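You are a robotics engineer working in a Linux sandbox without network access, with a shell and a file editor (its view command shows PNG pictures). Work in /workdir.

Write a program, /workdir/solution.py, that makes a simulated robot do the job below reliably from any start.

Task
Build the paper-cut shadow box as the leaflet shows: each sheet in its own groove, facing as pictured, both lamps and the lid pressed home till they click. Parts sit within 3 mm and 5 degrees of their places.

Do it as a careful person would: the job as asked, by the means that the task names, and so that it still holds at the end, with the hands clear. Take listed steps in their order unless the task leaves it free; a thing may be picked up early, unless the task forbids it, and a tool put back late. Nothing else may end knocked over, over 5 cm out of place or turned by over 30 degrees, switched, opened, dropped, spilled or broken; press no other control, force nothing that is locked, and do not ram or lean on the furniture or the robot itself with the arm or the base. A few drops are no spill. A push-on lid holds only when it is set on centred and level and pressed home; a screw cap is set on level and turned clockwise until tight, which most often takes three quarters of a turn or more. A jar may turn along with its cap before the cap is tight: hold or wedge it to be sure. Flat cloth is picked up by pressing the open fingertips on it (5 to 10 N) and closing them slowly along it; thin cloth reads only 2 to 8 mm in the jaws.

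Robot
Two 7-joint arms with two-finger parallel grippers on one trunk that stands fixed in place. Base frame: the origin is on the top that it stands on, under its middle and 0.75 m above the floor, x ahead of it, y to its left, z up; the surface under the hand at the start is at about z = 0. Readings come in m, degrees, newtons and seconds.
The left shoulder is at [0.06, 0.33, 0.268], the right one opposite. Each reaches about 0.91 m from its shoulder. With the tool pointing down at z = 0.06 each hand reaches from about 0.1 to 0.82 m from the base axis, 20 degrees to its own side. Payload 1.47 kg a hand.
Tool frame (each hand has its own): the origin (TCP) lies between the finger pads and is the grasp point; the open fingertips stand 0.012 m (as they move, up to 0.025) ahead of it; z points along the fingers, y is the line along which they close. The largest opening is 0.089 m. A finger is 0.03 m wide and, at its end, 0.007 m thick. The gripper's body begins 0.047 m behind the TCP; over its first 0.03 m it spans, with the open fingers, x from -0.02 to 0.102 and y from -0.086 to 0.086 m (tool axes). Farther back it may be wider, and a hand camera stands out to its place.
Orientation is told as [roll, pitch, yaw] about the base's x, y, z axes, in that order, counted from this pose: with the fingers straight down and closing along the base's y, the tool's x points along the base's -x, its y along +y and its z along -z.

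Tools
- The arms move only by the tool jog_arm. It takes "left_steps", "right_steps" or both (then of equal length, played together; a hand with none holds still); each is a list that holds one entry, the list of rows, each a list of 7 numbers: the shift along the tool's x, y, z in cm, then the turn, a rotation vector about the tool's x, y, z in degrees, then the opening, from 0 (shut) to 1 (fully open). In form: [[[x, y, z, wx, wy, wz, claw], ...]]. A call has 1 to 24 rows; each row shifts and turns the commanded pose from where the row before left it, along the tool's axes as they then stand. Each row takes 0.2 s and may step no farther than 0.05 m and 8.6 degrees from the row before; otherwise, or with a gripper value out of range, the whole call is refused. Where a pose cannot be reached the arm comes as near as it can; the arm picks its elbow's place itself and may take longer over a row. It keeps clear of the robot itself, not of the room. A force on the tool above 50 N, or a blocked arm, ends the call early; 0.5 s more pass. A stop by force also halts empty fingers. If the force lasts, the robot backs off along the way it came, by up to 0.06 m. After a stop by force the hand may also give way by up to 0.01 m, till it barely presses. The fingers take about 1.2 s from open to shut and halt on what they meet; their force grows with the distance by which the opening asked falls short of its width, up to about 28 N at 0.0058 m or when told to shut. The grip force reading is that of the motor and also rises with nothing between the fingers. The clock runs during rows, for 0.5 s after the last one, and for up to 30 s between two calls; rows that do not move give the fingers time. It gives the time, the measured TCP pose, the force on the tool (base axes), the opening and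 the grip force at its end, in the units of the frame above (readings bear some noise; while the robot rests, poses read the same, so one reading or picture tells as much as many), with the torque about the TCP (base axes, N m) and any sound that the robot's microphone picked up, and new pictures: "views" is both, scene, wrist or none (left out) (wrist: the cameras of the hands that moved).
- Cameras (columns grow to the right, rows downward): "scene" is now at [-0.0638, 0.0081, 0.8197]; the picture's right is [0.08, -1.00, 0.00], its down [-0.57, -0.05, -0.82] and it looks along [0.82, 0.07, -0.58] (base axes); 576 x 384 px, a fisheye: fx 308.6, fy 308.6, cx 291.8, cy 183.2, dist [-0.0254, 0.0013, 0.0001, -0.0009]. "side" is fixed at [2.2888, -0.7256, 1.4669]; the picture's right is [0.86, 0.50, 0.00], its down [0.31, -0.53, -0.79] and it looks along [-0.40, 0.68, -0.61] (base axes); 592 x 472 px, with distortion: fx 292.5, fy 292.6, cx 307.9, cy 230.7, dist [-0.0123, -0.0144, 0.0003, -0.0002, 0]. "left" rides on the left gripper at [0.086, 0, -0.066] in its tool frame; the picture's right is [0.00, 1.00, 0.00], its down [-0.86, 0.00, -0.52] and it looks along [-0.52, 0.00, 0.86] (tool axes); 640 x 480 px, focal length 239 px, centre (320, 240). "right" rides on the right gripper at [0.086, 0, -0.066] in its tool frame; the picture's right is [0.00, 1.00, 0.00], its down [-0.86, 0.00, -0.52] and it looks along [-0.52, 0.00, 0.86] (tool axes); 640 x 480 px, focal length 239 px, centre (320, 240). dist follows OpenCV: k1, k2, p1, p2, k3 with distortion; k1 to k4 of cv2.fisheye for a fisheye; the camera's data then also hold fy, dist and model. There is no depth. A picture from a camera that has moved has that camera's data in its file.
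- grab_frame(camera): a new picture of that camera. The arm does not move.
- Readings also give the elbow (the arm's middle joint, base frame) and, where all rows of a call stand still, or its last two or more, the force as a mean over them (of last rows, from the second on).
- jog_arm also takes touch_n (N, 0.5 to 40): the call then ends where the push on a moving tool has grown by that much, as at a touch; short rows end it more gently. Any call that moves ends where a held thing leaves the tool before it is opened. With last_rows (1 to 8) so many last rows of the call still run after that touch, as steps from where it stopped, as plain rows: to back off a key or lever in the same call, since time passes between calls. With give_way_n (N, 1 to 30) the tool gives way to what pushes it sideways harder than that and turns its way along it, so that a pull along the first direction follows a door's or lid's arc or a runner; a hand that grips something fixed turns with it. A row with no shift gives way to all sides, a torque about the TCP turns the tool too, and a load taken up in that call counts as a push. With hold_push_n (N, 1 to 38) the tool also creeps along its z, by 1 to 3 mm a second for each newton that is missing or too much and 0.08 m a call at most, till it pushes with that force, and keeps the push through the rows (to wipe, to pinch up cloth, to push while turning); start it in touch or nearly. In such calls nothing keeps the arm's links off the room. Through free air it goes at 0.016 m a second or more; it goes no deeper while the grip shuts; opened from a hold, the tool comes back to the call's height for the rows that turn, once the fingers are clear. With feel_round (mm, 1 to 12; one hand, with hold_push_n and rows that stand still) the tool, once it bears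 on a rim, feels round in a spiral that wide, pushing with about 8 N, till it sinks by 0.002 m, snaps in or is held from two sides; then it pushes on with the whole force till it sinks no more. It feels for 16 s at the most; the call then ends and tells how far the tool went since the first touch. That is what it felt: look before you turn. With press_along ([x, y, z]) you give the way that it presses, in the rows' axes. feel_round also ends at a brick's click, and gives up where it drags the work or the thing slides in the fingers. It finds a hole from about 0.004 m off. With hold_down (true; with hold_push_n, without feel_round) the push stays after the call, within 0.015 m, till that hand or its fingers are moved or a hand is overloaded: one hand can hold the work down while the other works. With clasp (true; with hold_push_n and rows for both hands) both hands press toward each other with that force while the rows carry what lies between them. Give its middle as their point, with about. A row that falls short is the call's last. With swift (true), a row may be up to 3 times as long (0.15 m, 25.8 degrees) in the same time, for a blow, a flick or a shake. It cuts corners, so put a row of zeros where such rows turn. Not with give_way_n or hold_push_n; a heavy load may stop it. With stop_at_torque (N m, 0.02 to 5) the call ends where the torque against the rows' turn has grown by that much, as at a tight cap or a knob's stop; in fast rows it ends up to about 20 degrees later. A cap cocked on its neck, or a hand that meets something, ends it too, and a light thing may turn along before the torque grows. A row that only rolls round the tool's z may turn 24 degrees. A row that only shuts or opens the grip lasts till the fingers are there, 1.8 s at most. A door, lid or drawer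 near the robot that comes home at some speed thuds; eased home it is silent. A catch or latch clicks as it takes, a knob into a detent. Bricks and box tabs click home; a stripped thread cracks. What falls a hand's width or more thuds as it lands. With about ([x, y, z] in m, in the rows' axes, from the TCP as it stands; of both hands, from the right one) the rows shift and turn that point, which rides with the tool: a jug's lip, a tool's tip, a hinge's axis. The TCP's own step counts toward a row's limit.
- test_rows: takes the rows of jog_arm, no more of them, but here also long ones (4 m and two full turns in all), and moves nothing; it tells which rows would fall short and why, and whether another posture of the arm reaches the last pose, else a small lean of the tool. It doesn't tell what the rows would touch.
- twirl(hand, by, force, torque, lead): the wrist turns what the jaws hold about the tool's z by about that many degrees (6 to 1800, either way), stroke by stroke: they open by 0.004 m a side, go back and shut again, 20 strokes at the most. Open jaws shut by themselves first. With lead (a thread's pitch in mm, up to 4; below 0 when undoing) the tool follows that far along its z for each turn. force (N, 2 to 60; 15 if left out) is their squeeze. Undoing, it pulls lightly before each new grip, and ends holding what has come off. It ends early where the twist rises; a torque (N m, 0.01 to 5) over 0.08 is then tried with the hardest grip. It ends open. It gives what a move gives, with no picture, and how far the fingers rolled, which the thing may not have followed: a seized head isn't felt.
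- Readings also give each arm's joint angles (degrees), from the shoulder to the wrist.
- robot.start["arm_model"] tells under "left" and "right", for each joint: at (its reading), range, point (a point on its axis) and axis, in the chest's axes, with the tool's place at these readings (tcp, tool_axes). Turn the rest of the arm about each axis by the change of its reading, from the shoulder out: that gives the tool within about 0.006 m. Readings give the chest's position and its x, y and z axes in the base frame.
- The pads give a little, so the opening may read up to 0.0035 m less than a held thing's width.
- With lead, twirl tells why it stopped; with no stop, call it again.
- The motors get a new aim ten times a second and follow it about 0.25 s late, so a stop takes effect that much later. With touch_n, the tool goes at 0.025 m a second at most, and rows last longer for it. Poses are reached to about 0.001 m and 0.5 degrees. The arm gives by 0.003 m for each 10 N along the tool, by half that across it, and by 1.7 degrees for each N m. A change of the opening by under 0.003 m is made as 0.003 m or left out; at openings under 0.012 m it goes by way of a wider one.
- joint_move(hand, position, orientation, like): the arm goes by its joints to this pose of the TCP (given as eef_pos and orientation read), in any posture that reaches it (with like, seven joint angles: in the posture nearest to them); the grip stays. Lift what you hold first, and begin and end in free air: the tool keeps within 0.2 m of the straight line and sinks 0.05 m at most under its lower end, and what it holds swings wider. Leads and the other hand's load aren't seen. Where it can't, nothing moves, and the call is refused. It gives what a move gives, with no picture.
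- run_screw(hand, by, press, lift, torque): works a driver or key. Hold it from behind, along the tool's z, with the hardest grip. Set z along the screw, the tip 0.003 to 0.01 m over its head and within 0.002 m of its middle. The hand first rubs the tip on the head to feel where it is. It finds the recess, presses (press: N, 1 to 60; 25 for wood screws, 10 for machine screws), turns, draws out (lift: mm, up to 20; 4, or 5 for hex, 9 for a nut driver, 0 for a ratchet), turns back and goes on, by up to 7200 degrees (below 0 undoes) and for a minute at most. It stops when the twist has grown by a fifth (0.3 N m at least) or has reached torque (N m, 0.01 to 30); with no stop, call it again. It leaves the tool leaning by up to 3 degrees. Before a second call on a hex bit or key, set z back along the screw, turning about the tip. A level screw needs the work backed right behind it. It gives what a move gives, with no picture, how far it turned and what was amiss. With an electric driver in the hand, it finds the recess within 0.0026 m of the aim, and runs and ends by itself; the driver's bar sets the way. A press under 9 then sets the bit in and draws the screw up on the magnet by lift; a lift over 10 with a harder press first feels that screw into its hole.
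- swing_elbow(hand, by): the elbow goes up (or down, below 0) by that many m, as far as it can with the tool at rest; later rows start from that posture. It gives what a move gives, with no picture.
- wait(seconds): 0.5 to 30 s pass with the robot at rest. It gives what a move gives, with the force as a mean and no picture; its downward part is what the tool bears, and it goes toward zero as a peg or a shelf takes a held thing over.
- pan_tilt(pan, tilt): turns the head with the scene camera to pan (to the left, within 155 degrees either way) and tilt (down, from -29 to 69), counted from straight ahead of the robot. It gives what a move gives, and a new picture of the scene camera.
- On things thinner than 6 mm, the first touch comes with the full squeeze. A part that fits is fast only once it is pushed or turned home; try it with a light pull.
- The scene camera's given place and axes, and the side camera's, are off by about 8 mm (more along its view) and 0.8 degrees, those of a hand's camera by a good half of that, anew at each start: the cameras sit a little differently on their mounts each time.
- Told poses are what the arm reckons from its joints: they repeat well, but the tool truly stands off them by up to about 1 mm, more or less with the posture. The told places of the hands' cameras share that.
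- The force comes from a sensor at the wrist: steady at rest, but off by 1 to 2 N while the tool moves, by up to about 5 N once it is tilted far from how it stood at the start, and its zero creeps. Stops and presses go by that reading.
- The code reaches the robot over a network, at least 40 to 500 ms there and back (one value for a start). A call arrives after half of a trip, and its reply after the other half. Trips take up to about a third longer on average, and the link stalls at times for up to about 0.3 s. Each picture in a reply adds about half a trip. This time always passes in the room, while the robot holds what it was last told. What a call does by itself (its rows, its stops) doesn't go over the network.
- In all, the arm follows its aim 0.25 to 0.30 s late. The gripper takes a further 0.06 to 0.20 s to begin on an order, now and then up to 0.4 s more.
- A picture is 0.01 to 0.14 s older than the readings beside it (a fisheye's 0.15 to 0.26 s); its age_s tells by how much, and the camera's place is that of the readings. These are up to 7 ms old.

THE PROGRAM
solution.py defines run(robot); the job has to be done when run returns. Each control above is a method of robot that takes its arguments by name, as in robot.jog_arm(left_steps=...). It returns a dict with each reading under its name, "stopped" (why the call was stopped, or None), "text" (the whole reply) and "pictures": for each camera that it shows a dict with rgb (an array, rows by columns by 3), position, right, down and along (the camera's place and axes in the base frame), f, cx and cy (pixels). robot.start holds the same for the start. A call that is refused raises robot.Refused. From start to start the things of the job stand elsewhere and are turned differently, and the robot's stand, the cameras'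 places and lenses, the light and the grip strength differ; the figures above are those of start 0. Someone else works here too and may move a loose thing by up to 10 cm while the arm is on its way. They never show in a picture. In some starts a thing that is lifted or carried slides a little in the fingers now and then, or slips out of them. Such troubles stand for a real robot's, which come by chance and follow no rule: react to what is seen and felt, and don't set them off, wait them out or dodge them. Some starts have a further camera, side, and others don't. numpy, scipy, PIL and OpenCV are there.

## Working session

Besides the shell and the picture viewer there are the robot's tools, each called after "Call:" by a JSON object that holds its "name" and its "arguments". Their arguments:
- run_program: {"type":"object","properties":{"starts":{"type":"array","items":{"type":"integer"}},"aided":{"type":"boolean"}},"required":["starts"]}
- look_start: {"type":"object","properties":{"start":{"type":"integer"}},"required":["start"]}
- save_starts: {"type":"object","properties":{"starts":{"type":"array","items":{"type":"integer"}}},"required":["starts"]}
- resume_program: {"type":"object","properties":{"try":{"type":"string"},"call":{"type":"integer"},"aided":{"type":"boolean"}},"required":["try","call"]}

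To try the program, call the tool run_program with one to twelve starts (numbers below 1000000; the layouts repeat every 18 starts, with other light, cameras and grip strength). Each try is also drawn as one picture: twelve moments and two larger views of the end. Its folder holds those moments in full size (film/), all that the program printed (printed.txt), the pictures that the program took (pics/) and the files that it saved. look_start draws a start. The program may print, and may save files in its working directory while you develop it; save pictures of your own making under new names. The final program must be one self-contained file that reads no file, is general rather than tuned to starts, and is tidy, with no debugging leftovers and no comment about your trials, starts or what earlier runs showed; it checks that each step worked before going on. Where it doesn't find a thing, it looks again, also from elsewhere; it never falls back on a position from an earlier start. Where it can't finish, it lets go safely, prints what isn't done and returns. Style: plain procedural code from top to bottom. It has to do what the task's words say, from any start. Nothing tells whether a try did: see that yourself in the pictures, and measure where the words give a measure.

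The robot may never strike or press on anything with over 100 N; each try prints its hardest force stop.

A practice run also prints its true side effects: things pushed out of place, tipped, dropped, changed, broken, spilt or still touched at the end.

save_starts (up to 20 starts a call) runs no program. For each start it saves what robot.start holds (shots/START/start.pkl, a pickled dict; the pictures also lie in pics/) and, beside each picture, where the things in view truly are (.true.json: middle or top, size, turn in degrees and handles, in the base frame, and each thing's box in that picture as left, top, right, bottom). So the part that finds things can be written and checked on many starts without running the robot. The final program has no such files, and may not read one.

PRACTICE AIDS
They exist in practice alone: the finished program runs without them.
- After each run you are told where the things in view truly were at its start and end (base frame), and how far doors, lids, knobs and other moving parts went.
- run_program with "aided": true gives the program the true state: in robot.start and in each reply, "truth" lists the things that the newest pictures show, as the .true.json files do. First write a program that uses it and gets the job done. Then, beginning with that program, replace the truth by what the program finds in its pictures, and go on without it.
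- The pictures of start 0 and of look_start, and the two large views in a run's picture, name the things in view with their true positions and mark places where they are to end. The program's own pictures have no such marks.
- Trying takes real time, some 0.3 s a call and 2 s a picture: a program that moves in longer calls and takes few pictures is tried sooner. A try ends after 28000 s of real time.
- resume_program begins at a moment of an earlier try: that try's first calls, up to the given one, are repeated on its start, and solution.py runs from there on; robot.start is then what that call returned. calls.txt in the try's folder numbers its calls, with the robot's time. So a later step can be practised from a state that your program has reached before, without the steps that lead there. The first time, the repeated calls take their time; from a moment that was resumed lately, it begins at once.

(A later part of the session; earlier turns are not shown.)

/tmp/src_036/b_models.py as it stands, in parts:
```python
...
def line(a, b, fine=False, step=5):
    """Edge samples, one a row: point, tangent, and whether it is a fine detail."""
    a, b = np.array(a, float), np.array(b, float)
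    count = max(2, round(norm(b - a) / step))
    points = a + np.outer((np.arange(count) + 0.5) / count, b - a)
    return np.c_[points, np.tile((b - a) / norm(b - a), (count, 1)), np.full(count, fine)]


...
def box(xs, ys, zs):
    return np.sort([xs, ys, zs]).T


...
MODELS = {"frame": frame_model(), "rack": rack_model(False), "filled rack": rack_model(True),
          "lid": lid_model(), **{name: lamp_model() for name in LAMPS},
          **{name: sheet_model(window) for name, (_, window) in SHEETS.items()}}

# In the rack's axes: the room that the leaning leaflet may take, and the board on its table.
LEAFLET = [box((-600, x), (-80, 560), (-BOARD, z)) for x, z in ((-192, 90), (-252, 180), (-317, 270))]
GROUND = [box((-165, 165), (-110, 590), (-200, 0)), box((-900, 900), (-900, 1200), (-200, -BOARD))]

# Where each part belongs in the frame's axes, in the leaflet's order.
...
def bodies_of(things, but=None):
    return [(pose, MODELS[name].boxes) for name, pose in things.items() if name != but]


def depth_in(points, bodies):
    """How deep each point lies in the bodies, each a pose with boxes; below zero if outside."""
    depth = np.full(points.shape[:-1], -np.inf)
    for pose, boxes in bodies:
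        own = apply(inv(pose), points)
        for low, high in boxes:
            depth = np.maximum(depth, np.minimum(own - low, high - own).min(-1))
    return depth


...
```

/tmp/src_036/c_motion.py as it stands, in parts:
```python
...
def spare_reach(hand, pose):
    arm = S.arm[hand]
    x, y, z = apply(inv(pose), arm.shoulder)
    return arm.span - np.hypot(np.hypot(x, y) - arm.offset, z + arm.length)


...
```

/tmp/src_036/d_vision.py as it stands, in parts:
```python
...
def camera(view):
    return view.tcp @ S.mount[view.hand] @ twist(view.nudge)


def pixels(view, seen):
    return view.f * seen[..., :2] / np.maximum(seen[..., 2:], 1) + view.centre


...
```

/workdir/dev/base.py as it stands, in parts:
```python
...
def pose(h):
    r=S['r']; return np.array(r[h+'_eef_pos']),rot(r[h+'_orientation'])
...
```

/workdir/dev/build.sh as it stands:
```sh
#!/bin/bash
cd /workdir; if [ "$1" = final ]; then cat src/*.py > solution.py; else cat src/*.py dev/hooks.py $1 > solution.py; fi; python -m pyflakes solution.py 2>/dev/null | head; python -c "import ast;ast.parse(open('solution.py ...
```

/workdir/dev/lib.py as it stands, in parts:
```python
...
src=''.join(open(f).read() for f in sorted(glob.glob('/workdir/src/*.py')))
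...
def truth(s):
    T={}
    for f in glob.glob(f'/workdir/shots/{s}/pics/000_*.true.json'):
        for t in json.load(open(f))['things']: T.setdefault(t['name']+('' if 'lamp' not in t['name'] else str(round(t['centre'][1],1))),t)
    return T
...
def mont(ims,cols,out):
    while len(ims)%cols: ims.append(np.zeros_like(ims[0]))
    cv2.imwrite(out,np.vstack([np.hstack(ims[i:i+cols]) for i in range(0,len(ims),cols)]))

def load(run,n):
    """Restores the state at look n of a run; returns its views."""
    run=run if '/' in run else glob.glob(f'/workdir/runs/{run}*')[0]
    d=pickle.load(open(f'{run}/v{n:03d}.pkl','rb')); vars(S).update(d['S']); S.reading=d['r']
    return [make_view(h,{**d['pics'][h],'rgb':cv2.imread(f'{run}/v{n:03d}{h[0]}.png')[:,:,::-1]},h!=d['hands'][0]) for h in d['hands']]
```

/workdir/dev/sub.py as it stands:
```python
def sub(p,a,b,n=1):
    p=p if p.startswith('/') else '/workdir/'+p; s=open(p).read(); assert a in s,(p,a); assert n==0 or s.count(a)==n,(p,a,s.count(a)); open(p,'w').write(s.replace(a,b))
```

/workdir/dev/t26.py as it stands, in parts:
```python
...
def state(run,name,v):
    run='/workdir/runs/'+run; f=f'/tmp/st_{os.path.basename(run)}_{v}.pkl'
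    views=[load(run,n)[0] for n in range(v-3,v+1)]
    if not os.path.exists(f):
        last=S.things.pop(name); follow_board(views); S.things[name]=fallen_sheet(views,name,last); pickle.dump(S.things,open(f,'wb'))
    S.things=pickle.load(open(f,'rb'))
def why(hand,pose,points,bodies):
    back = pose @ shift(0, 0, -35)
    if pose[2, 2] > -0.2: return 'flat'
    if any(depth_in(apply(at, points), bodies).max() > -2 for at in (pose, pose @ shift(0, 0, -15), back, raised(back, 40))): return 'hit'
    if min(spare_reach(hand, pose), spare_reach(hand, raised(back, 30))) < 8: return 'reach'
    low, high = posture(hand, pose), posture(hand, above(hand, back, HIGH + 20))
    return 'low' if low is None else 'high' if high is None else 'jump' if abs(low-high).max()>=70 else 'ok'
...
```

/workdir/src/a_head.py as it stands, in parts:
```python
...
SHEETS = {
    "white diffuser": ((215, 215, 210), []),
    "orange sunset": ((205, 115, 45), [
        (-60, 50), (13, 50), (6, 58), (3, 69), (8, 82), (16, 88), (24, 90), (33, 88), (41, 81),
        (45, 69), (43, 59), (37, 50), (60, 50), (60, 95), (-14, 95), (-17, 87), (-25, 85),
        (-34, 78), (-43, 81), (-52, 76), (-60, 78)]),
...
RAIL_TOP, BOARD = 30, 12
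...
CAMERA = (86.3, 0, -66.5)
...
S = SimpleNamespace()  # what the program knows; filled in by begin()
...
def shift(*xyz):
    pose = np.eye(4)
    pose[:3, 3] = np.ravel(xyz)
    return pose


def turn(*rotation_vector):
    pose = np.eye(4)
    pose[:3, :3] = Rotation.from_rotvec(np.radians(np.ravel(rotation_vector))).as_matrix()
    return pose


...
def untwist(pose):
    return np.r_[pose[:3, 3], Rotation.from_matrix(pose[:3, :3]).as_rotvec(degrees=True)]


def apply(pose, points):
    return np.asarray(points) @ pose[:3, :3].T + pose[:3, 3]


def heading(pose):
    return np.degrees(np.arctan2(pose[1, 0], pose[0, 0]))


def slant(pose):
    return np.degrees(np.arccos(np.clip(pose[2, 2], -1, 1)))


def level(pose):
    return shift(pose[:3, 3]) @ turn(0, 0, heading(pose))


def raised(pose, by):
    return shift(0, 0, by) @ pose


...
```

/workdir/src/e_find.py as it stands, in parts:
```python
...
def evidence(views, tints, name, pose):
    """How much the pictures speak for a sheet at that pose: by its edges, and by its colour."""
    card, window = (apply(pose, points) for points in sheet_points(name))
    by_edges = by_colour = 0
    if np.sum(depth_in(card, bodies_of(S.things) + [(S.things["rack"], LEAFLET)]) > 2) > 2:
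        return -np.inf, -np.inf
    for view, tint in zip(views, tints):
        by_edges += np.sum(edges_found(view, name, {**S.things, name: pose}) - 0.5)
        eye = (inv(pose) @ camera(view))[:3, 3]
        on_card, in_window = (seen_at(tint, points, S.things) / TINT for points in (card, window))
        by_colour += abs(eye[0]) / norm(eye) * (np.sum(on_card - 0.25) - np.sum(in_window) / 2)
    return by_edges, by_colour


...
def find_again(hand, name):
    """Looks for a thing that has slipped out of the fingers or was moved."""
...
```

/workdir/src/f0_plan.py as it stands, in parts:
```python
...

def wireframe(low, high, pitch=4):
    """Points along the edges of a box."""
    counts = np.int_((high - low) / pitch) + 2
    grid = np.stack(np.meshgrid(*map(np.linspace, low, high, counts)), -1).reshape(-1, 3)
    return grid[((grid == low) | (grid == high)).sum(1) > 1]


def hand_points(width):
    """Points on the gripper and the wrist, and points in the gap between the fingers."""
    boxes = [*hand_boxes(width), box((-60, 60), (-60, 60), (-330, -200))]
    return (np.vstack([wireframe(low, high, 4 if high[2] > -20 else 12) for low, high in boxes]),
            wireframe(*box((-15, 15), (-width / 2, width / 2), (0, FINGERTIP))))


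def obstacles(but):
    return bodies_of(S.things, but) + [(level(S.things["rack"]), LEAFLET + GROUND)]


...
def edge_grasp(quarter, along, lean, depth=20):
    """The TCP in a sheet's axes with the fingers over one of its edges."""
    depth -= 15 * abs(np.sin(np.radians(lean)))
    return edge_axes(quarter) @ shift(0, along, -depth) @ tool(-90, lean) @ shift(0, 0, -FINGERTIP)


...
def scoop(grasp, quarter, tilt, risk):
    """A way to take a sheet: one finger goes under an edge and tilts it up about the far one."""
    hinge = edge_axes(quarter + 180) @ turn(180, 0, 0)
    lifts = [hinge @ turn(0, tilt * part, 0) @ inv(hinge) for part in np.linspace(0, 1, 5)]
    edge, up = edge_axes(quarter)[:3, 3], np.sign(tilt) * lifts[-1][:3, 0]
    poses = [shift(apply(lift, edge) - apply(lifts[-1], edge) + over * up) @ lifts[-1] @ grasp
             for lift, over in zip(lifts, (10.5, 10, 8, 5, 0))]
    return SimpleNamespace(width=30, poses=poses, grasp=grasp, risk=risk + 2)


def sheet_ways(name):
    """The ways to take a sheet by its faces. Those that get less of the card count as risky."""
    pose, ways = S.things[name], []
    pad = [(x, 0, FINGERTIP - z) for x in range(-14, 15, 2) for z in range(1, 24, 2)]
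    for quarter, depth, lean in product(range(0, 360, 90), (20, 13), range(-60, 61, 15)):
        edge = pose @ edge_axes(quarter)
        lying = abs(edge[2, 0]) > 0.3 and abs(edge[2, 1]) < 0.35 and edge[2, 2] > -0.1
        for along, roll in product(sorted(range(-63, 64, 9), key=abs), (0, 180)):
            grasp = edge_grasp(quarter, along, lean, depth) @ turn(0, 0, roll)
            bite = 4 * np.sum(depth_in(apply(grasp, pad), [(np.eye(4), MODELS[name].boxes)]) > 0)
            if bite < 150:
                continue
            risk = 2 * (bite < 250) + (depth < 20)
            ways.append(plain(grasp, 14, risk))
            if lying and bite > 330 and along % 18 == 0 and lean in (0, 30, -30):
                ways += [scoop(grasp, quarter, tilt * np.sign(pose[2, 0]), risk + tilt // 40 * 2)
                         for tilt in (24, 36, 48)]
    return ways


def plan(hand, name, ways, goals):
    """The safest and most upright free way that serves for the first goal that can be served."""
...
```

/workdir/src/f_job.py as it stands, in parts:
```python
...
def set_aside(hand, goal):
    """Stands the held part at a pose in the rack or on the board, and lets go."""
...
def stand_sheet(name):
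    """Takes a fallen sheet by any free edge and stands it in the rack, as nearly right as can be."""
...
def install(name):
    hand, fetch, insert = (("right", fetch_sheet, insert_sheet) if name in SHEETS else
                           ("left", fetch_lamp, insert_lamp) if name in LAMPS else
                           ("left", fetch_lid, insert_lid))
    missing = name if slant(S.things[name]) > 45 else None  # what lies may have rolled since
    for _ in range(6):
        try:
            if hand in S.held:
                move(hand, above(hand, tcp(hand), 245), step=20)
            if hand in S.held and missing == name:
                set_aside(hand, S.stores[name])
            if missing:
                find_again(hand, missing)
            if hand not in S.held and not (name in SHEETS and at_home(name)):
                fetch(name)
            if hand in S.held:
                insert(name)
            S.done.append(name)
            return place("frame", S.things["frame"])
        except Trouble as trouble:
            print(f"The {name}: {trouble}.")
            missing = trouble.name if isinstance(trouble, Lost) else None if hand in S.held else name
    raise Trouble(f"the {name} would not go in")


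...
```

View /workdir/view/m.png

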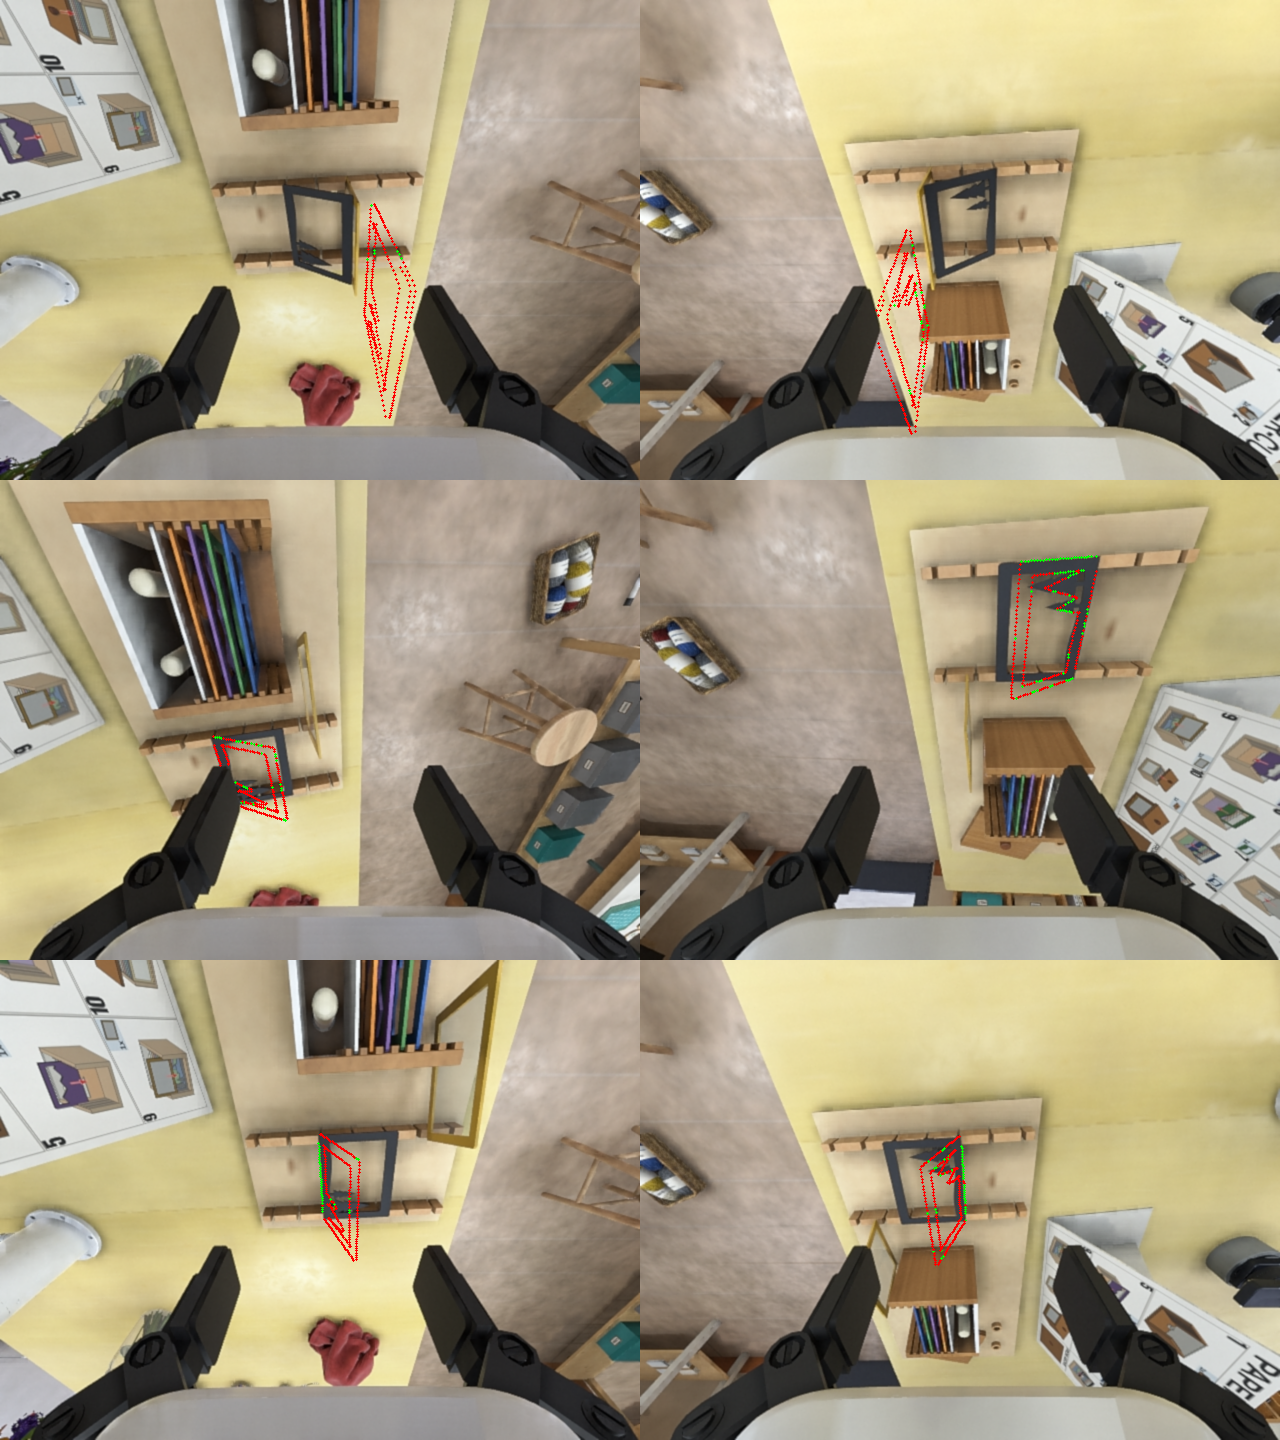

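```bash
cd /workdir/dev; cat > t30.py <<'E'
from t26 import *
def diag(name):
    hand='right'; src=S.things[name]; others=obstacles(name); ways=sheet_ways(name); sh={w:hand_points(w) for w in (14,30)}; C=collections.Counter(); ex={}; ok=[]
    for w in ways:
        p,g=sh[w.width]; poses=src@np.array(w.poses)
        if poses[0,2,2]>=-.2: r='flat'
        elif depth_in(apply(poses[-1],g),others).max()>=-1: r='gap'
        elif not all(depth_in(apply(q,p),others).max()<-1 for q in poses[1:]): r='later hit'
        else:
            r=why(hand,poses[0],p,obstacles(None))
            if r=='ok' and spare_reach(hand,poses[-1])<=8: r='endreach'
        C[len(w.poses),r]+=1
        if r not in('gap','flat') and (r!='hit' or len(w.poses)>1): ex.setdefault((len(w.poses),r),set()).add((round(180-slant(poses[0]))//10*10,int(round(heading(poses[0])/45)*45),int(apply(w.grasp,(0,0,25)).round()[2]//30*30)))
    print('   ',dict(C))
    for k,v in ex.items(): print('   ',k,sorted(v)[:14])
if __name__=='__main__':
  for run,name,v in [('038_start0','black fir',60),('038_start0','black fir',68),('038_start17','blue boat',44)]:
    state(run,name,v); R=S.things['rack']; print(run,v,name,untwist(inv(R)@S.things[name]).round(),'rack',untwist(R).round(),[(n[:3],untwist(inv(R)@S.things[n]).round()[:3]) for n in SHEETS if n!=name and n not in S.done])
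    diag(name)
E
python t30.py; grep -n "found blue\|plan " ../runs/038_start17/log.txt | cut -c1-150
```

```text
038_start0 60 black fir [-47.   1.  27.   0.  58.  -0.] rack [ 614. -189.   12.   -0.    0.    3.] [('gol', array([44.,  0., -1.]))]
    {(1, 'gap'): 672, (5, 'later hit'): 168, (1, 'hit'): 110, (1, 'reach'): 30, (1, 'flat'): 1126}
    (5, 'later hit') [(10, -90, 90), (10, 90, 90), (20, -90, 90), (20, 90, 90), (30, -90, 90), (30, 90, 90), (40, -90, 90), (40, 90, 90)]
    (1, 'reach') [(60, -135, 30), (60, -135, 60), (60, 45, 30), (60, 45, 60), (70, -135, 30), (70, -135, 60), (70, 45, 30), (70, 45, 60)]
038_start0 68 black fir [-48.   1.  30.   0.  90.  -0.] rack [ 614. -189.   12.   -0.    0.    3.] [('gol', array([102., 128.,  16.]))]
    {(1, 'flat'): 1938, (5, 'later hit'): 392, (5, 'hit'): 175, (5, 'reach'): 33}
    (5, 'later hit') [(40, -180, 0), (40, -180, 30), (40, -180, 60), (40, -180, 90), (40, -90, 0), (40, -90, 90), (40, 0, 0), (40, 0, 30), (40, 0, 60), (40, 0, 90), (40, 90, 0), (40, 90, 90), (50, -180, 0), (50, -180, 30)]
    (5, 'hit') [(40, -180, 0), (40, -180, 30), (40, -180, 60), (40, -180, 90), (40, -90, 0), (40, -90, 90), (40, 0, 0), (40, 0, 30), (40, 0, 60), (40, 0, 90), (40, 90, 0), (40, 90, 90), (50, -180, 0), (50, -180, 30)]
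    (5, 'reach') [(40, -90, 90), (40, 90, 90), (50, -90, 90), (50, 90, 90), (60, -90, 90), (60, -45, 90), (60, 45, 90), (60, 90, 90), (70, -45, 90)]
038_start17 44 blue boat [156.  17.  19.  12. -89. -12.] rack [ 663. -239.   11.    0.   -0.    3.] [('bla', array([-45.,   0.,  -0.])), ('gol', array([44., -0.,  0.]))]
    {(1, 'gap'): 186, (1, 'flat'): 1574, (5, 'gap'): 92, (5, 'later hit'): 176, (5, 'hit'): 138, (5, 'reach'): 62, (1, 'hit'): 139, (1, 'reach'): 39}
    (5, 'later hit') [(20, -180, 90), (20, 0, 90), (30, -180, 0), (30, -180, 30), (30, -180, 60), (30, -180, 90), (30, 0, 30), (30, 0, 60), (30, 0, 90), (40, -135, 0), (40, -135, 30), (40, -135, 60), (40, -90, 90), (40, 0, 90)]
    (5, 'hit') [(20, -180, 0), (20, -180, 30), (20, -180, 60), (20, -180, 90), (20, 0, 0), (20, 0, 30), (20, 0, 60), (20, 0, 90), (30, -180, 0), (30, -180, 30), (30, 0, 0), (30, 0, 30), (40, -90, 0), (40, -45, 0)]
    (5, 'reach') [(20, -180, 0), (20, 0, 0), (30, 0, 0), (40, -90, 0), (40, 0, 0), (40, 0, 30), (40, 0, 60), (40, 90, 0), (40, 180, 0), (50, -90, 0), (50, -45, 0), (50, 0, 0), (50, 90, 0), (50, 135, 0)]
    (1, 'reach') [(70, -45, 0), (70, -45, 30), (70, -45, 60), (70, 0, 0), (70, 0, 30), (70, 135, 0), (70, 135, 30), (70, 135, 60)]
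110:[380]   NOTE found blue boat in frame axes [156.  17.  19.  12. -89. -12.] v44 ([0.763, -0.218, 0.031], 90, 'err', array([ 0.,  1., -1.]))
116:[380]   NOTE plan gold  0 [ 0. 90.] plain 1 0 goal [-135.    0.    0.    0.   -0.   -0.] 8s
132:[440]   NOTE plan black 0 [ 0. 90.] plain 0 0 goal [-90.   0.   0.   0.  -0.   0.] 9s
137:[511]   NOTE found blue boat in frame axes [156.  17.  19.  12. -89. -12.] v52 ([0.763, -0.218, 0.031], 90, 'err', array([ 0.,  0., -0.]))
146:[547]   NOTE found blue boat in frame axes [156.  17.  19.  12. -89. -12.] v56 ([0.763, -0.218, 0.031], 90, 'err', array([ 1.,  1., -0.]))
156:[582]   NOTE found blue boat in frame axes [156.  17.  19.  12. -89. -12.] v60 ([0.763, -0.218, 0.031], 90, 'err', array([ 1.,  0., -0.]))
166:[615]   NOTE found blue boat in frame axes [156.  17.  19.  12. -89. -12.] v64 ([0.763, -0.218, 0.031], 90, 'err', array([ 0.,  1., -0.]))
```

```bash
cd /workdir/dev; ls ../shots | tr '\n' ' '; cat > t31.py <<'E'
from lib import *
T=truth(0); print(list(T))
for k,t in T.items():
    if 'leaf' in k or 'rack' in k or 'board' in k: print(t)
E
python t31.py | cut -c1-600
```

```text
0 1 10 11 12 13 14 15 16 17 18 19 2 20 21 22 23 24 25 26 27 28 29 3 30 31 32 33 34 35 4 41 5 59 6 7 8 9 ['grooved frame', 'gold-edged pane', 'black fir cutout', 'blue boat cutout', 'green hill cutout', 'purple mountain cutout', 'orange sunset cutout', 'white diffuser', 'battery lamp0.2', 'battery lamp0.3', 'oak lid', 'leaflet']
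{'name': 'leaflet', 'centre': [0.288, 0.101, 0.133], 'size': [0.42, 0.193, 0.265], 'yaw': 97.0, 'tilt': 0, 'foot_top_z': [0.0, 0.265], 'box': [94, 198, 168, 264]}
```

View /workdir/start0/pics/000_scene.png

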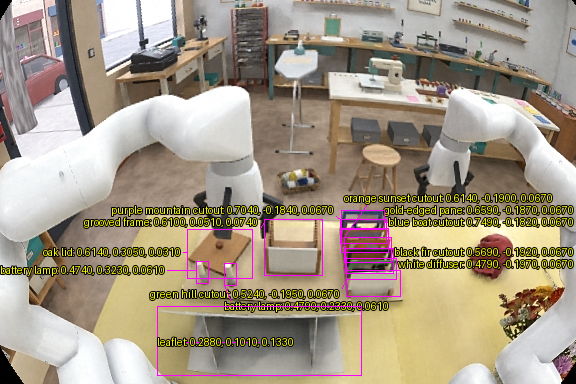

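```bash
cd /workdir/dev; cat > t31.py <<'E'
from lib import *
for s in list(range(36)):
    T=truth(s); sh=[t for k,t in T.items() if 'cutout' in k or 'pane' in k or 'diffuser' in k]
    if len(sh)<7 or 'leaflet' not in T: print(s,'-'); continue
    c=np.mean([t['centre'] for t in sh],0)*1000; P=np.array([t['centre'] for t in sh]); P=P[np.argsort(P[:,0])]; d=P[-1]-P[0]; yaw=np.degrees(np.arctan2(d[1],d[0]))
    R=shift(c[0],c[1],12)@turn(0,0,yaw); L=T['leaflet']; M=inv(R)@shift(1000*np.array(L['centre']))@turn(0,0,L['yaw'])
    cs=apply(M,[(x*210,y*96.5,0) for x in(-1,1) for y in(-1,1)])
    if s<18 or s%18 in(0,5): print(s,'rack',c[:2].round(),round(yaw),'leaf',M[:2,3].round(),round(heading(M)),'xmax',cs[:,0].max().round(),'ymin',cs[:,1].min().round(), 'corners near rack',cs[np.argsort(cs[:,1])[:2],:2].round().tolist())
E
python t31.py
```

```text
0 rack [ 614. -190.] 3 leaf [-309.  308.] 94 xmax -199.0 ymin 92.0 corners near rack [[-392.0, 92.0], [-199.0, 105.0]]
1 rack [ 514. -190.] 3 leaf [-315.  223.] 91 xmax -216.0 ymin 12.0 corners near rack [[-409.0, 12.0], [-216.0, 15.0]]
2 rack [ 614. -239.] 3 leaf [-335.  274.] 89 xmax -234.0 ymin 63.0 corners near rack [[-243.0, 63.0], [-436.0, 66.0]]
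3 rack [ 564. -190.] 3 leaf [-346.  186.] 99 xmax -219.0 ymin -36.0 corners near rack [[-409.0, -36.0], [-219.0, -7.0]]
4 rack [ 564. -190.] 3 leaf [-335.  165.] 86 xmax -224.0 ymin -51.0 corners near rack [[-254.0, -51.0], [-447.0, -37.0]]
5 rack [ 664. -339.] 3 leaf [-292.  356.] -175 xmax -74.0 ymin 242.0 corners near rack [[-493.0, 242.0], [-74.0, 278.0]]
6 rack [ 614. -240.] 3 leaf [-328.  331.] 85 xmax -213.0 ymin 113.0 corners near rack [[-251.0, 113.0], [-443.0, 131.0]]
7 rack [ 614. -289.] 3 leaf [-321.  257.] 91 xmax -222.0 ymin 45.0 corners near rack [[-415.0, 45.0], [-222.0, 48.0]]
8 rack [ 564. -239.] 3 leaf [-320.  292.] 83 xmax -198.0 ymin 71.0 corners near rack [[-251.0, 71.0], [-442.0, 95.0]]
9 rack [ 514. -190.] 3 leaf [-326.  194.] 83 xmax -204.0 ymin -26.0 corners near rack [[-256.0, -26.0], [-448.0, -2.0]]
10 rack [ 564. -189.] 3 leaf [-346.  207.] 94 xmax -236.0 ymin -9.0 corners near rack [[-428.0, -9.0], [-236.0, 4.0]]
11 rack [ 564. -289.] 3 leaf [-335.  330.] 95 xmax -221.0 ymin 112.0 corners near rack [[-414.0, 112.0], [-221.0, 128.0]]
12 rack [ 564. -189.] 3 leaf [-313.  173.] 90 xmax -216.0 ymin -37.0 corners near rack [[-217.0, -37.0], [-410.0, -37.0]]
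13 rack [ 614. -190.] 3 leaf [-311.  296.] 86 xmax -199.0 ymin 80.0 corners near rack [[-230.0, 80.0], [-423.0, 94.0]]
14 rack [ 514. -290.] 3 leaf [-309.  348.] 94 xmax -199.0 ymin 132.0 corners near rack [[-391.0, 132.0], [-199.0, 145.0]]
15 rack [ 514. -239.] 3 leaf [-309.  232.] 88 xmax -204.0 ymin 18.0 corners near rack [[-220.0, 18.0], [-413.0, 26.0]]
16 rack [ 614. -240.] 3 leaf [-322.  323.] 90 xmax -224.0 ymin 113.0 corners near rack [[-226.0, 113.0], [-419.0, 113.0]]
17 rack [ 664. -240.] 3 leaf [-326.  342.] 97 xmax -205.0 ymin 122.0 corners near rack [[-396.0, 122.0], [-205.0, 145.0]]
18 rack [ 614. -190.] 3 leaf [-309.  308.] 94 xmax -199.0 ymin 92.0 corners near rack [[-392.0, 92.0], [-199.0, 105.0]]
23 rack [ 664. -340.] 3 leaf [-292.  356.] -175 xmax -74.0 ymin 242.0 corners near rack [[-493.0, 242.0], [-74.0, 278.0]]
```

```bash
cd /workdir/dev; cat > t32.py <<'E'
from t26 import *
state('038_start0','black fir',68); name='black fir'; src=S.things[name]; R=level(S.things['rack'])
B={**{n[:5]:[(p,MODELS[n].boxes)] for n,p in S.things.items()},'leaf':[(R,LEAFLET)],'ground':[(R,GROUND)]}
p,g=hand_points(30)
for lean in (0,15,30,45,-15,-30,-45):
  for tilt in (24,36,48):
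    for roll in (0,180):
      out=[]
      for along in (-18,0,18):
        w=scoop(edge_grasp(180,along,lean)@turn(0,0,roll),180,tilt*np.sign(src[2,0]),0); P=src@np.array(w.poses); back=P[0]@shift(0,0,-35)
        h=set()
        for i,q in enumerate([raised(back,40),back,*P]):
            for k,b in B.items():
                if k=='black' and i>2: continue
                d=depth_in(apply(q,p),b).max()
                if d>-1.5: h.add(f'{k}')
        out.append(','.join(sorted(h)) or why('right',P[0],p,obstacles(None)))
      print(lean,tilt,roll,apply(inv(R)@P[0],(0,0,-200)).round(),'cam',apply(inv(R)@P[0],CAMERA).round(),out)
E
python t32.py
```

```text
0 24 0 [-230.  -16.  124.] cam [-109. -103.   69.] ['leaf,rack', 'leaf', 'leaf,rack']
0 24 180 [-230.  -16.  124.] cam [-108.   70.   69.] ['leaf,rack', 'leaf', 'leaf,rack']
0 36 0 [-207.  -16.  160.] cam [-100. -103.   81.] ['leaf', 'leaf', 'leaf']
0 36 180 [-207.  -16.  160.] cam [-99.  70.  81.] ['leaf', 'leaf', 'leaf']
0 48 0 [-177.  -16.  190.] cam [ -88. -103.   91.] ['leaf', 'leaf', 'leaf']
0 48 180 [-177.  -16.  190.] cam [-87.  70.  90.] ['leaf', 'leaf', 'leaf']
15 24 0 [-227.   42.  122.] cam [-130.  -76.   79.] ['leaf,rack', 'leaf,rack', 'leaf']
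15 24 180 [-227.   42.  122.] cam [-89.  90.  60.] ['leaf,rack', 'leaf,rack', 'leaf']
15 36 0 [-204.   42.  158.] cam [-118.  -76.   95.] ['leaf,rack', 'leaf', 'leaf']
15 36 180 [-204.   42.  158.] cam [-82.  90.  68.] ['leaf,rack', 'leaf', 'leaf']
15 48 0 [-174.   42.  187.] cam [-103.  -76.  108.] ['leaf', 'leaf', 'leaf']
15 48 180 [-174.   42.  187.] cam [-73.  90.  74.] ['leaf', 'leaf', 'leaf']
30 24 0 [-210.   96.  114.] cam [-144.  -45.   85.] ['leaf,rack', 'leaf,rack', 'leaf,rack']
30 24 180 [-210.   96.  114.] cam [-65. 104.  49.] ['frame,leaf,rack', 'leaf,rack', 'leaf,rack']
30 36 0 [-188.   96.  146.] cam [-130.  -45.  104.] ['leaf,rack', 'leaf,rack', 'leaf,rack']
30 36 180 [-188.   96.  146.] cam [-60. 104.  52.] ['frame,leaf,rack', 'leaf,rack', 'leaf,rack']
30 48 0 [-161.   96.  173.] cam [-113.  -45.  119.] ['black,leaf,rack', 'black,leaf', 'black,leaf']
30 48 180 [-161.   96.  173.] cam [-55. 104.  55.] ['black,frame,leaf,rack', 'black,frame,leaf', 'black,leaf']
45 24 0 [-180.  143.  101.] cam [-150.  -13.   88.] ['ground,leaf,rack', 'ground,leaf,rack', 'ground,leaf,rack']
45 24 180 [-180.  143.  101.] cam [-38. 109.  37.] ['frame,ground,leaf,rack', 'frame,ground,leaf,rack', 'frame,ground,leaf,rack']
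45 36 0 [-162.  143.  127.] cam [-135.  -13.  108.] ['leaf,rack', 'leaf,rack', 'leaf,rack']
45 36 180 [-162.  143.  127.] cam [-37. 109.  35.] ['frame,leaf,rack,white', 'frame,leaf,rack', 'frame,leaf,rack']
45 48 0 [-139.  143.  149.] cam [-117.  -13.  124.] ['black,frame,rack', 'black,rack', 'black']
45 48 180 [-139.  143.  149.] cam [-36. 109.  33.] ['black,first,frame,rack,white', 'black,frame,rack', 'black,frame']
-15 24 0 [-227.  -74.  123.] cam [ -89. -124.   61.] ['leaf', 'leaf,rack', 'leaf,rack']
-15 24 180 [-227.  -74.  123.] cam [-130.   43.   79.] ['leaf', 'leaf,rack', 'leaf,rack']
-15 36 0 [-204.  -74.  158.] cam [ -82. -124.   69.] ['leaf', 'leaf', 'leaf']
-15 36 180 [-204.  -74.  158.] cam [-118.   43.   95.] ['leaf', 'leaf', 'leaf']
-15 48 0 [-174.  -74.  188.] cam [ -74. -124.   75.] ['leaf', 'leaf', 'leaf']
-15 48 180 [-174.  -74.  188.] cam [-103.   43.  108.] ['leaf', 'leaf', 'leaf']
-30 24 0 [-210. -129.  115.] cam [ -65. -137.   50.] ['leaf,rack', 'leaf,rack', 'leaf,rack']
-30 24 180 [-210. -129.  115.] cam [-144.   13.   85.] ['leaf,rack', 'leaf,rack', 'leaf,rack']
-30 36 0 [-189. -129.  147.] cam [ -61. -137.   53.] ['leaf,rack', 'leaf,rack', 'leaf,rack']
-30 36 180 [-189. -129.  147.] cam [-130.   13.  104.] ['leaf,rack', 'leaf,rack', 'leaf,rack']
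-30 48 0 [-162. -129.  174.] cam [ -56. -137.   55.] ['black', 'black', 'black,rack']
-30 48 180 [-162. -129.  174.] cam [-113.   13.  119.] ['black', 'black', 'black,rack']
-45 24 0 [-180. -175.  102.] cam [ -39. -143.   38.] ['leaf,rack', 'rack', 'rack']
-45 24 180 [-180. -175.  102.] cam [-150.  -20.   88.] ['leaf,rack', 'leaf,rack', 'leaf,rack']
-45 36 0 [-163. -175.  128.] cam [ -37. -143.   36.] ['rack', 'rack', 'rack']
-45 36 180 [-163. -175.  128.] cam [-135.  -20.  108.] ['rack', 'rack', 'rack']
-45 48 0 [-140. -175.  149.] cam [ -37. -143.   33.] ['black', 'black,rack', 'black,rack']
-45 48 180 [-140. -175.  149.] cam [-118.  -20.  124.] ['black', 'black,rack', 'black,rack']
```

```bash
cd /workdir/runs; for f in 0[23]*/log.txt; do if grep -q "NOTE dropped" $f; then continue; fi; grep -A12 "find_again right" $f | grep "NOTE found\|NOTE not" | head -3 | sed -E "s#^#${f%/log.txt} #; s/ +/ /g; s/in frame axes//; s/\. / /g" | cut -c1-110; done; cat ../dev/resume.py
```

```text
024_start26 [326] NOTE found green hill  [-100 -238.6 -0.6 -0.1 -0.4 0.6] v37 None
024_start28 [201] NOTE found white diffuser  [-144.9 -238.6 -0 0.1 -2.2 0.1] v25 None
036_start122 [379] NOTE found black fir  [ -59.1 -237.9 27.4 0.1 58.1 -0.2] v56 None
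036_start122 [435] NOTE found black fir  [ -14.6 -241 30.6 -0.6 41.1 1.8] v60 None
036_start122 [461] NOTE found black fir  [ -14.8 -240.8 30.7 -0.6 41.1 1.8] v64 None
036_start128 [264] NOTE found purple mountain  [ 78.6 -235.4 -0.4 -0.1 2.2 0.2] v34 None
036_start129 [486] NOTE found gold pane  [ 55.4 -193.9 28.3 28 91.6 -4.4] v52 None
036_start129 [515] NOTE found gold pane  [ 55.4 -193.8 28.2 27.9 91.6 -4.4] v56 None
036_start129 [547] NOTE found gold pane  [ 55.6 -193.8 27.9 28 91.6 -4.4] v60 None
036_start134 [248] NOTE found orange sunset  [ -11 -240.3 0.8 0.4 2.1 -0.2] v29 None
import sys,pickle,base64,glob,os,zlib
# usage: resume.py rundir look_number snippet_file  -> builds solution.py, prints the call to resume at
run,n,snip=sys.argv[1],int(sys.argv[2]),open(sys.argv[3]).read()
d=pickle.load(open(f'/workdir/runs/{run}/v{n:03d}.pkl','rb'))
calls=[l.split() for l in open(f'/workdir/runs/{run}/calls.txt') if l.split() and l.split()[0].isdigit()]
c=min(calls,key=lambda c:abs(float(c[1])-d['r']['clock']))
body=''.join('    '+l+'\n' for l in snip.split('\n'))
open('/tmp/res.py','w').write(f'''
import base64 as _b64
def _run(robot):
    vars(S).update(_pk.loads(_b64.b64decode({base64.b64encode(pickle.dumps(d['S']))!r}))); S.robot=robot; S.reading=robot.start; _D.n={n}
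{body}''')
os.system('/workdir/dev/build.sh /tmp/res.py'); print('call',c[0],c[1],d['r']['clock'])
```

```bash
cd /workdir/dev; cat > t33.py <<'E'
from lib import *
ims=[]
for run,n,s in (('038_start0',57,0),('038_start3',12,3),('038_start9',12,9),('038_start1',12,1)):
    load(run,20); R=S.things['rack']; mount=dict(S.mount)
    v=load(run,n)[0]; S.mount=mount
    L=truth(s)['leaflet']; M=shift(1000*L['centre'][0],1000*L['centre'][1],0)@turn(0,0,L['yaw']-90)
    im=np.clip(v.image,0,255).astype('u1')[:,:,::-1].copy()
    def dr(P,c):
        q=apply(inv(camera(v)),P); q=q[q[:,2]>30]
        for a in pixels(v,q): cv2.circle(im,tuple(int(u) for u in a),1,c,-1)
    for y in(-210,210): dr(apply(M,line((96,y,0),(-96,y,265))[:,:3]),(0,0,255))
    dr(apply(M,line((96,-210,0),(96,210,0))[:,:3]),(0,0,255)); dr(apply(M,line((-96,-210,265),(-96,210,265))[:,:3]),(0,0,255))
    ims.append(im)
mont(ims,2,'/workdir/view/m.png')
E
python t33.py
```

```text
(no output)
```

View /workdir/view/m.png

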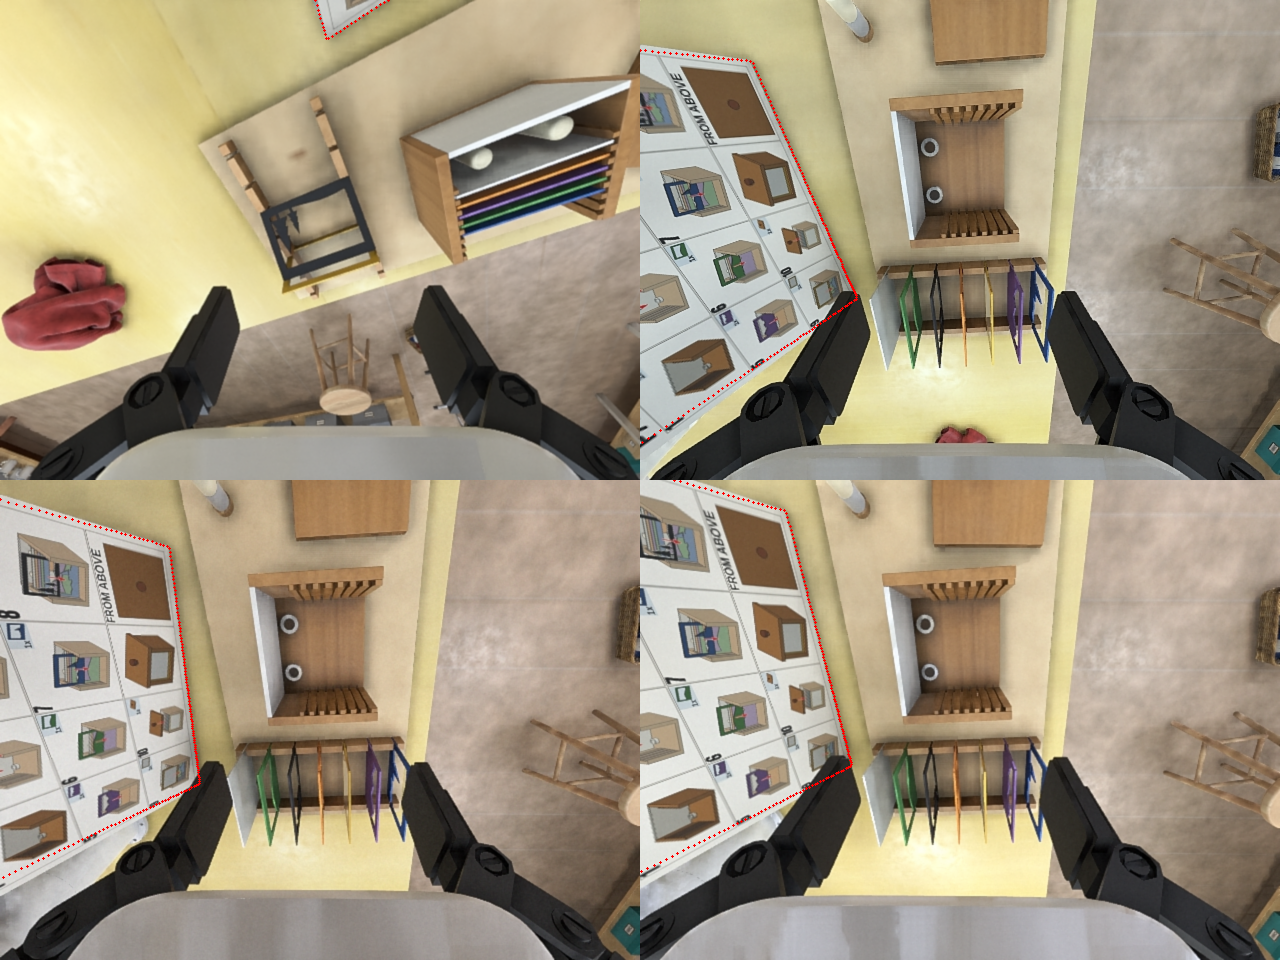

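```bash
cd /workdir; cp -r src /tmp/src_038; cat dev/sub.py; python - <<'E'
import sys; sys.path.insert(0,'dev')
from sub import sub
sub('src/b_models.py','''# In the rack's axes: the room that the leaning leaflet may take, and the board on its table.
LEAFLET = [box((-600, x), (-80, 560), (-BOARD, z)) for x, z in ((-192, 90), (-252, 180), (-317, 270))]
GROUND = [box((-165, 165), (-110, 590), (-200, 0)), box((-900, 900), (-900, 1200), (-200, -BOARD))]
''','''# In the rack's axes: the room that the leaning leaflet may take, and the board on its table.
LEAFLET = shift(-190, 0, -BOARD) @ turn(0, -36, 0), [box((-250, 0), (-70, 560), (0, 335))]
GROUND = np.eye(4), [box((-165, 165), (-110, 590), (-200, 0)), box((-900, 900), (-900, 1200), (-200, -BOARD))]
''',1)
sub('src/b_models.py','''def depth_in(points, bodies):''','''def surroundings(*parts):
    return [(level(S.things["rack"]) @ pose, boxes) for pose, boxes in parts]


def depth_in(points, bodies):''',1)
sub('src/e_find.py','bodies_of(S.things) + [(S.things["rack"], LEAFLET)]','bodies_of(S.things) + surroundings(LEAFLET)',1)
sub('src/f0_plan.py','[(level(S.things["rack"]), LEAFLET + GROUND)]','surroundings(LEAFLET, GROUND)',1)
sub('src/f_job.py','''    missing = name if slant(S.things[name]) > 45 else None  # what lies may have rolled since
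''','''    missing = [name] if slant(S.things[name]) > 45 else []  # what lies may have rolled since
''',1)
sub('src/f_job.py','''            if hand in S.held and missing == name:
                set_aside(hand, S.stores[name])
            if missing:
                find_again(hand, missing)
''','''            if hand in S.held and name in missing:
                set_aside(hand, S.stores[name])
            for thing in missing:
                find_again(hand, thing)
''',1)
sub('src/f_job.py','''            missing = trouble.name if isinstance(trouble, Lost) else None if hand in S.held else name
''','''            missing = [trouble.name] if isinstance(trouble, Lost) else []
            if hand not in S.held and name not in missing:
                missing.append(name)
''',1)
E
cd dev; cat > t34.py <<'E'
from t26 import *
# coverage of flat poses, last sheet alone
def su(hand,name,ways,goals,th,shifts):
    w,goal=plan(hand,name,ways,goals); src=S.things[name]; P=src@w.poses[0]; d=(inv(S.things['rack'])@P)[:2,2]
    raise StopIteration(f"{'s' if len(w.poses)>1 else 'p'}{round(slant(P)-90)}/{round(np.degrees(np.arctan2(d[1],d[0])))}")
lib.stand_up=su
state('038_start0','black fir',68); name='gold pane'; base=dict(S.things); R0=base['rack']
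for rx,ry in eval(sys.argv[1]):
  for yaw,y in ((0,0),(25,25)):
    out=[]
    for x in (-90,-45,0,45,90):
        R=shift(rx,ry,12)@turn(0,0,3); S.things={n:R@inv(R0)@p for n,p in base.items() if n not in('black fir',)}
        S.things[name]=R@shift(x,y,31.3)@turn(0,0,yaw)@turn(0,90,0)@shift(0,0,-55)
        try: stand_sheet(name)
        except Wedged: out.append('--')
        except StopIteration as e: out.append(str(e))
    print(rx,ry,yaw,out,flush=True)
E
time python t34.py "[(514,-190),(564,-239),(614,-190),(664,-240)]"
```

```text
def sub(p,a,b,n=1):
    p=p if p.startswith('/') else '/workdir/'+p; s=open(p).read(); assert a in s,(p,a); assert n==0 or s.count(a)==n,(p,a,s.count(a)); open(p,'w').write(s.replace(a,b))
514 -190 0 ['s31/-144', 's31/144', '--', 's31/-36', 's31/-36']
514 -190 25 ['s36/-155', 's48/-155', 's48/115', 's48/115', 's31/79']
564 -239 0 ['s31/144', '--', '--', 's31/-36', 's31/-36']
564 -239 25 ['s48/-155', 's48/115', 's48/115', 's48/115', 's31/79']
614 -190 0 ['--', '--', '--', 's31/-36', 's31/-36']
614 -190 25 ['s36/-65', 's48/115', 's48/115', '--', 's31/-11']
664 -240 0 ['--', '--', '--', 's31/-36', 's31/-36']
664 -240 25 ['s36/-65', '--', '--', '--', '--']
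real	3m4.226s
user	2m58.729s
sys	0m0.105s
```

```bash
cd /workdir/dev; sed -i 's/\x27leaf\x27:\[(R,LEAFLET)\],\x27ground\x27:\[(R,GROUND)\]/"leaf":surroundings(LEAFLET),"ground":surroundings(GROUND)/; s/for lean in (0,15,30,45,-15,-30,-45)/for lean in (0,-15,-30)/' t32.py; python t32.py | cut -c1-140
```

```text
0 24 0 [-230.  -16.  124.] cam [-109. -103.   69.] ['leaf,rack', 'leaf', 'leaf,rack']
0 24 180 [-230.  -16.  124.] cam [-108.   70.   69.] ['leaf,rack', 'leaf', 'leaf,rack']
0 36 0 [-207.  -16.  160.] cam [-100. -103.   81.] ['leaf', 'leaf', 'leaf']
0 36 180 [-207.  -16.  160.] cam [-99.  70.  81.] ['leaf', 'leaf', 'leaf']
0 48 0 [-177.  -16.  190.] cam [ -88. -103.   91.] ['hit', 'hit', 'hit']
0 48 180 [-177.  -16.  190.] cam [-87.  70.  90.] ['hit', 'hit', 'hit']
-15 24 0 [-227.  -74.  123.] cam [ -89. -124.   61.] ['leaf', 'leaf,rack', 'leaf,rack']
-15 24 180 [-227.  -74.  123.] cam [-130.   43.   79.] ['leaf', 'leaf,rack', 'leaf,rack']
-15 36 0 [-204.  -74.  158.] cam [ -82. -124.   69.] ['leaf', 'leaf', 'leaf']
-15 36 180 [-204.  -74.  158.] cam [-118.   43.   95.] ['leaf', 'leaf', 'leaf']
-15 48 0 [-174.  -74.  188.] cam [ -74. -124.   75.] ['hit', 'hit', 'hit']
-15 48 180 [-174.  -74.  188.] cam [-103.   43.  108.] ['hit', 'hit', 'hit']
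-30 24 0 [-210. -129.  115.] cam [ -65. -137.   50.] ['leaf,rack', 'leaf,rack', 'rack']
-30 24 180 [-210. -129.  115.] cam [-144.   13.   85.] ['leaf,rack', 'leaf,rack', 'rack']
-30 36 0 [-189. -129.  147.] cam [ -61. -137.   53.] ['rack', 'rack', 'rack']
-30 36 180 [-189. -129.  147.] cam [-130.   13.  104.] ['rack', 'rack', 'rack']
-30 48 0 [-162. -129.  174.] cam [ -56. -137.   55.] ['black', 'black', 'black,rack']
-30 48 180 [-162. -129.  174.] cam [-113.   13.  119.] ['black', 'black', 'black,rack']
```

```bash
cd /workdir; python - <<'E'
import sys; sys.path.insert(0,'dev')
from sub import sub
sub('src/f0_plan.py','''    poses = [shift(apply(lift, edge) - apply(lifts[-1], edge) + over * up) @ lifts[-1] @ grasp
             for lift, over in zip(lifts, (10.5, 10, 8, 5, 0))]
    return SimpleNamespace(width=30, poses=poses, grasp=grasp, risk=risk + 2)
''','''    width = SCOOPS[abs(tilt)]
    poses = [shift(apply(lift, edge) - apply(lifts[-1], edge) + part * (width / 2 - 4.5) * up) @ lifts[-1] @ grasp
             for lift, part in zip(lifts, (1, 0.95, 0.75, 0.5, 0))]
    return SimpleNamespace(width=width, poses=poses, grasp=grasp, risk=risk + 2 + abs(tilt) // 8)
''',1)
sub('src/f0_plan.py','''                ways += [scoop(grasp, quarter, tilt * np.sign(pose[2, 0]), risk + tilt // 40 * 2)
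                         for tilt in (24, 36, 48)]
''','''                ways += [scoop(grasp, quarter, tilt * np.sign(pose[2, 0]), risk) for tilt in SCOOPS]
''',1)
sub('src/f0_plan.py','''def wireframe(''','''SCOOPS = {24: 24, 36: 30, 48: 38, 58: 50}  # how steeply the fingers meet a lying sheet: their opening


def wireframe(''',1)
sub('src/f0_plan.py','risk=risk + 2 + abs(tilt) // 8','risk=risk + abs(tilt) // 10',1)
sub('src/f0_plan.py','lean in (0, 30, -30)','abs(lean) <= 30',1)
E
cd dev; time python t34.py "[(514,-190),(614,-190)]" & cd /workdir/dev; python t34.py "[(564,-239),(664,-240)]"; wait
```

```text
564 -239 0 ['s40/-139', 's55/-153', 's55/153', 's31/-36', 's31/-36']
514 -190 0 ['s40/-139', 's40/-139', 's55/-153', 's55/153', 's31/-36']
564 -239 25 ['s55/-128', 's55/-128', 's55/-128', 's47/-22', 's47/-22']
514 -190 25 ['s55/-128', 's55/-128', 's55/-128', 's47/-108', 's40/-16']
664 -240 0 ['s47/133', 's40/-41', 's40/-41', 's31/-36', 's31/-36']
614 -190 0 ['s55/-153', 's47/133', 's40/-41', 's31/-36', 's47/-47']
664 -240 25 ['s55/-128', 's46/-43', 's47/-22', 's47/-22', 's40/-16']
614 -190 25 ['s55/-128', 's46/-43', 's40/-24', 's40/-16', 's47/-22']
real	3m36.883s
user	3m34.313s
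sys	0m0.108s
```

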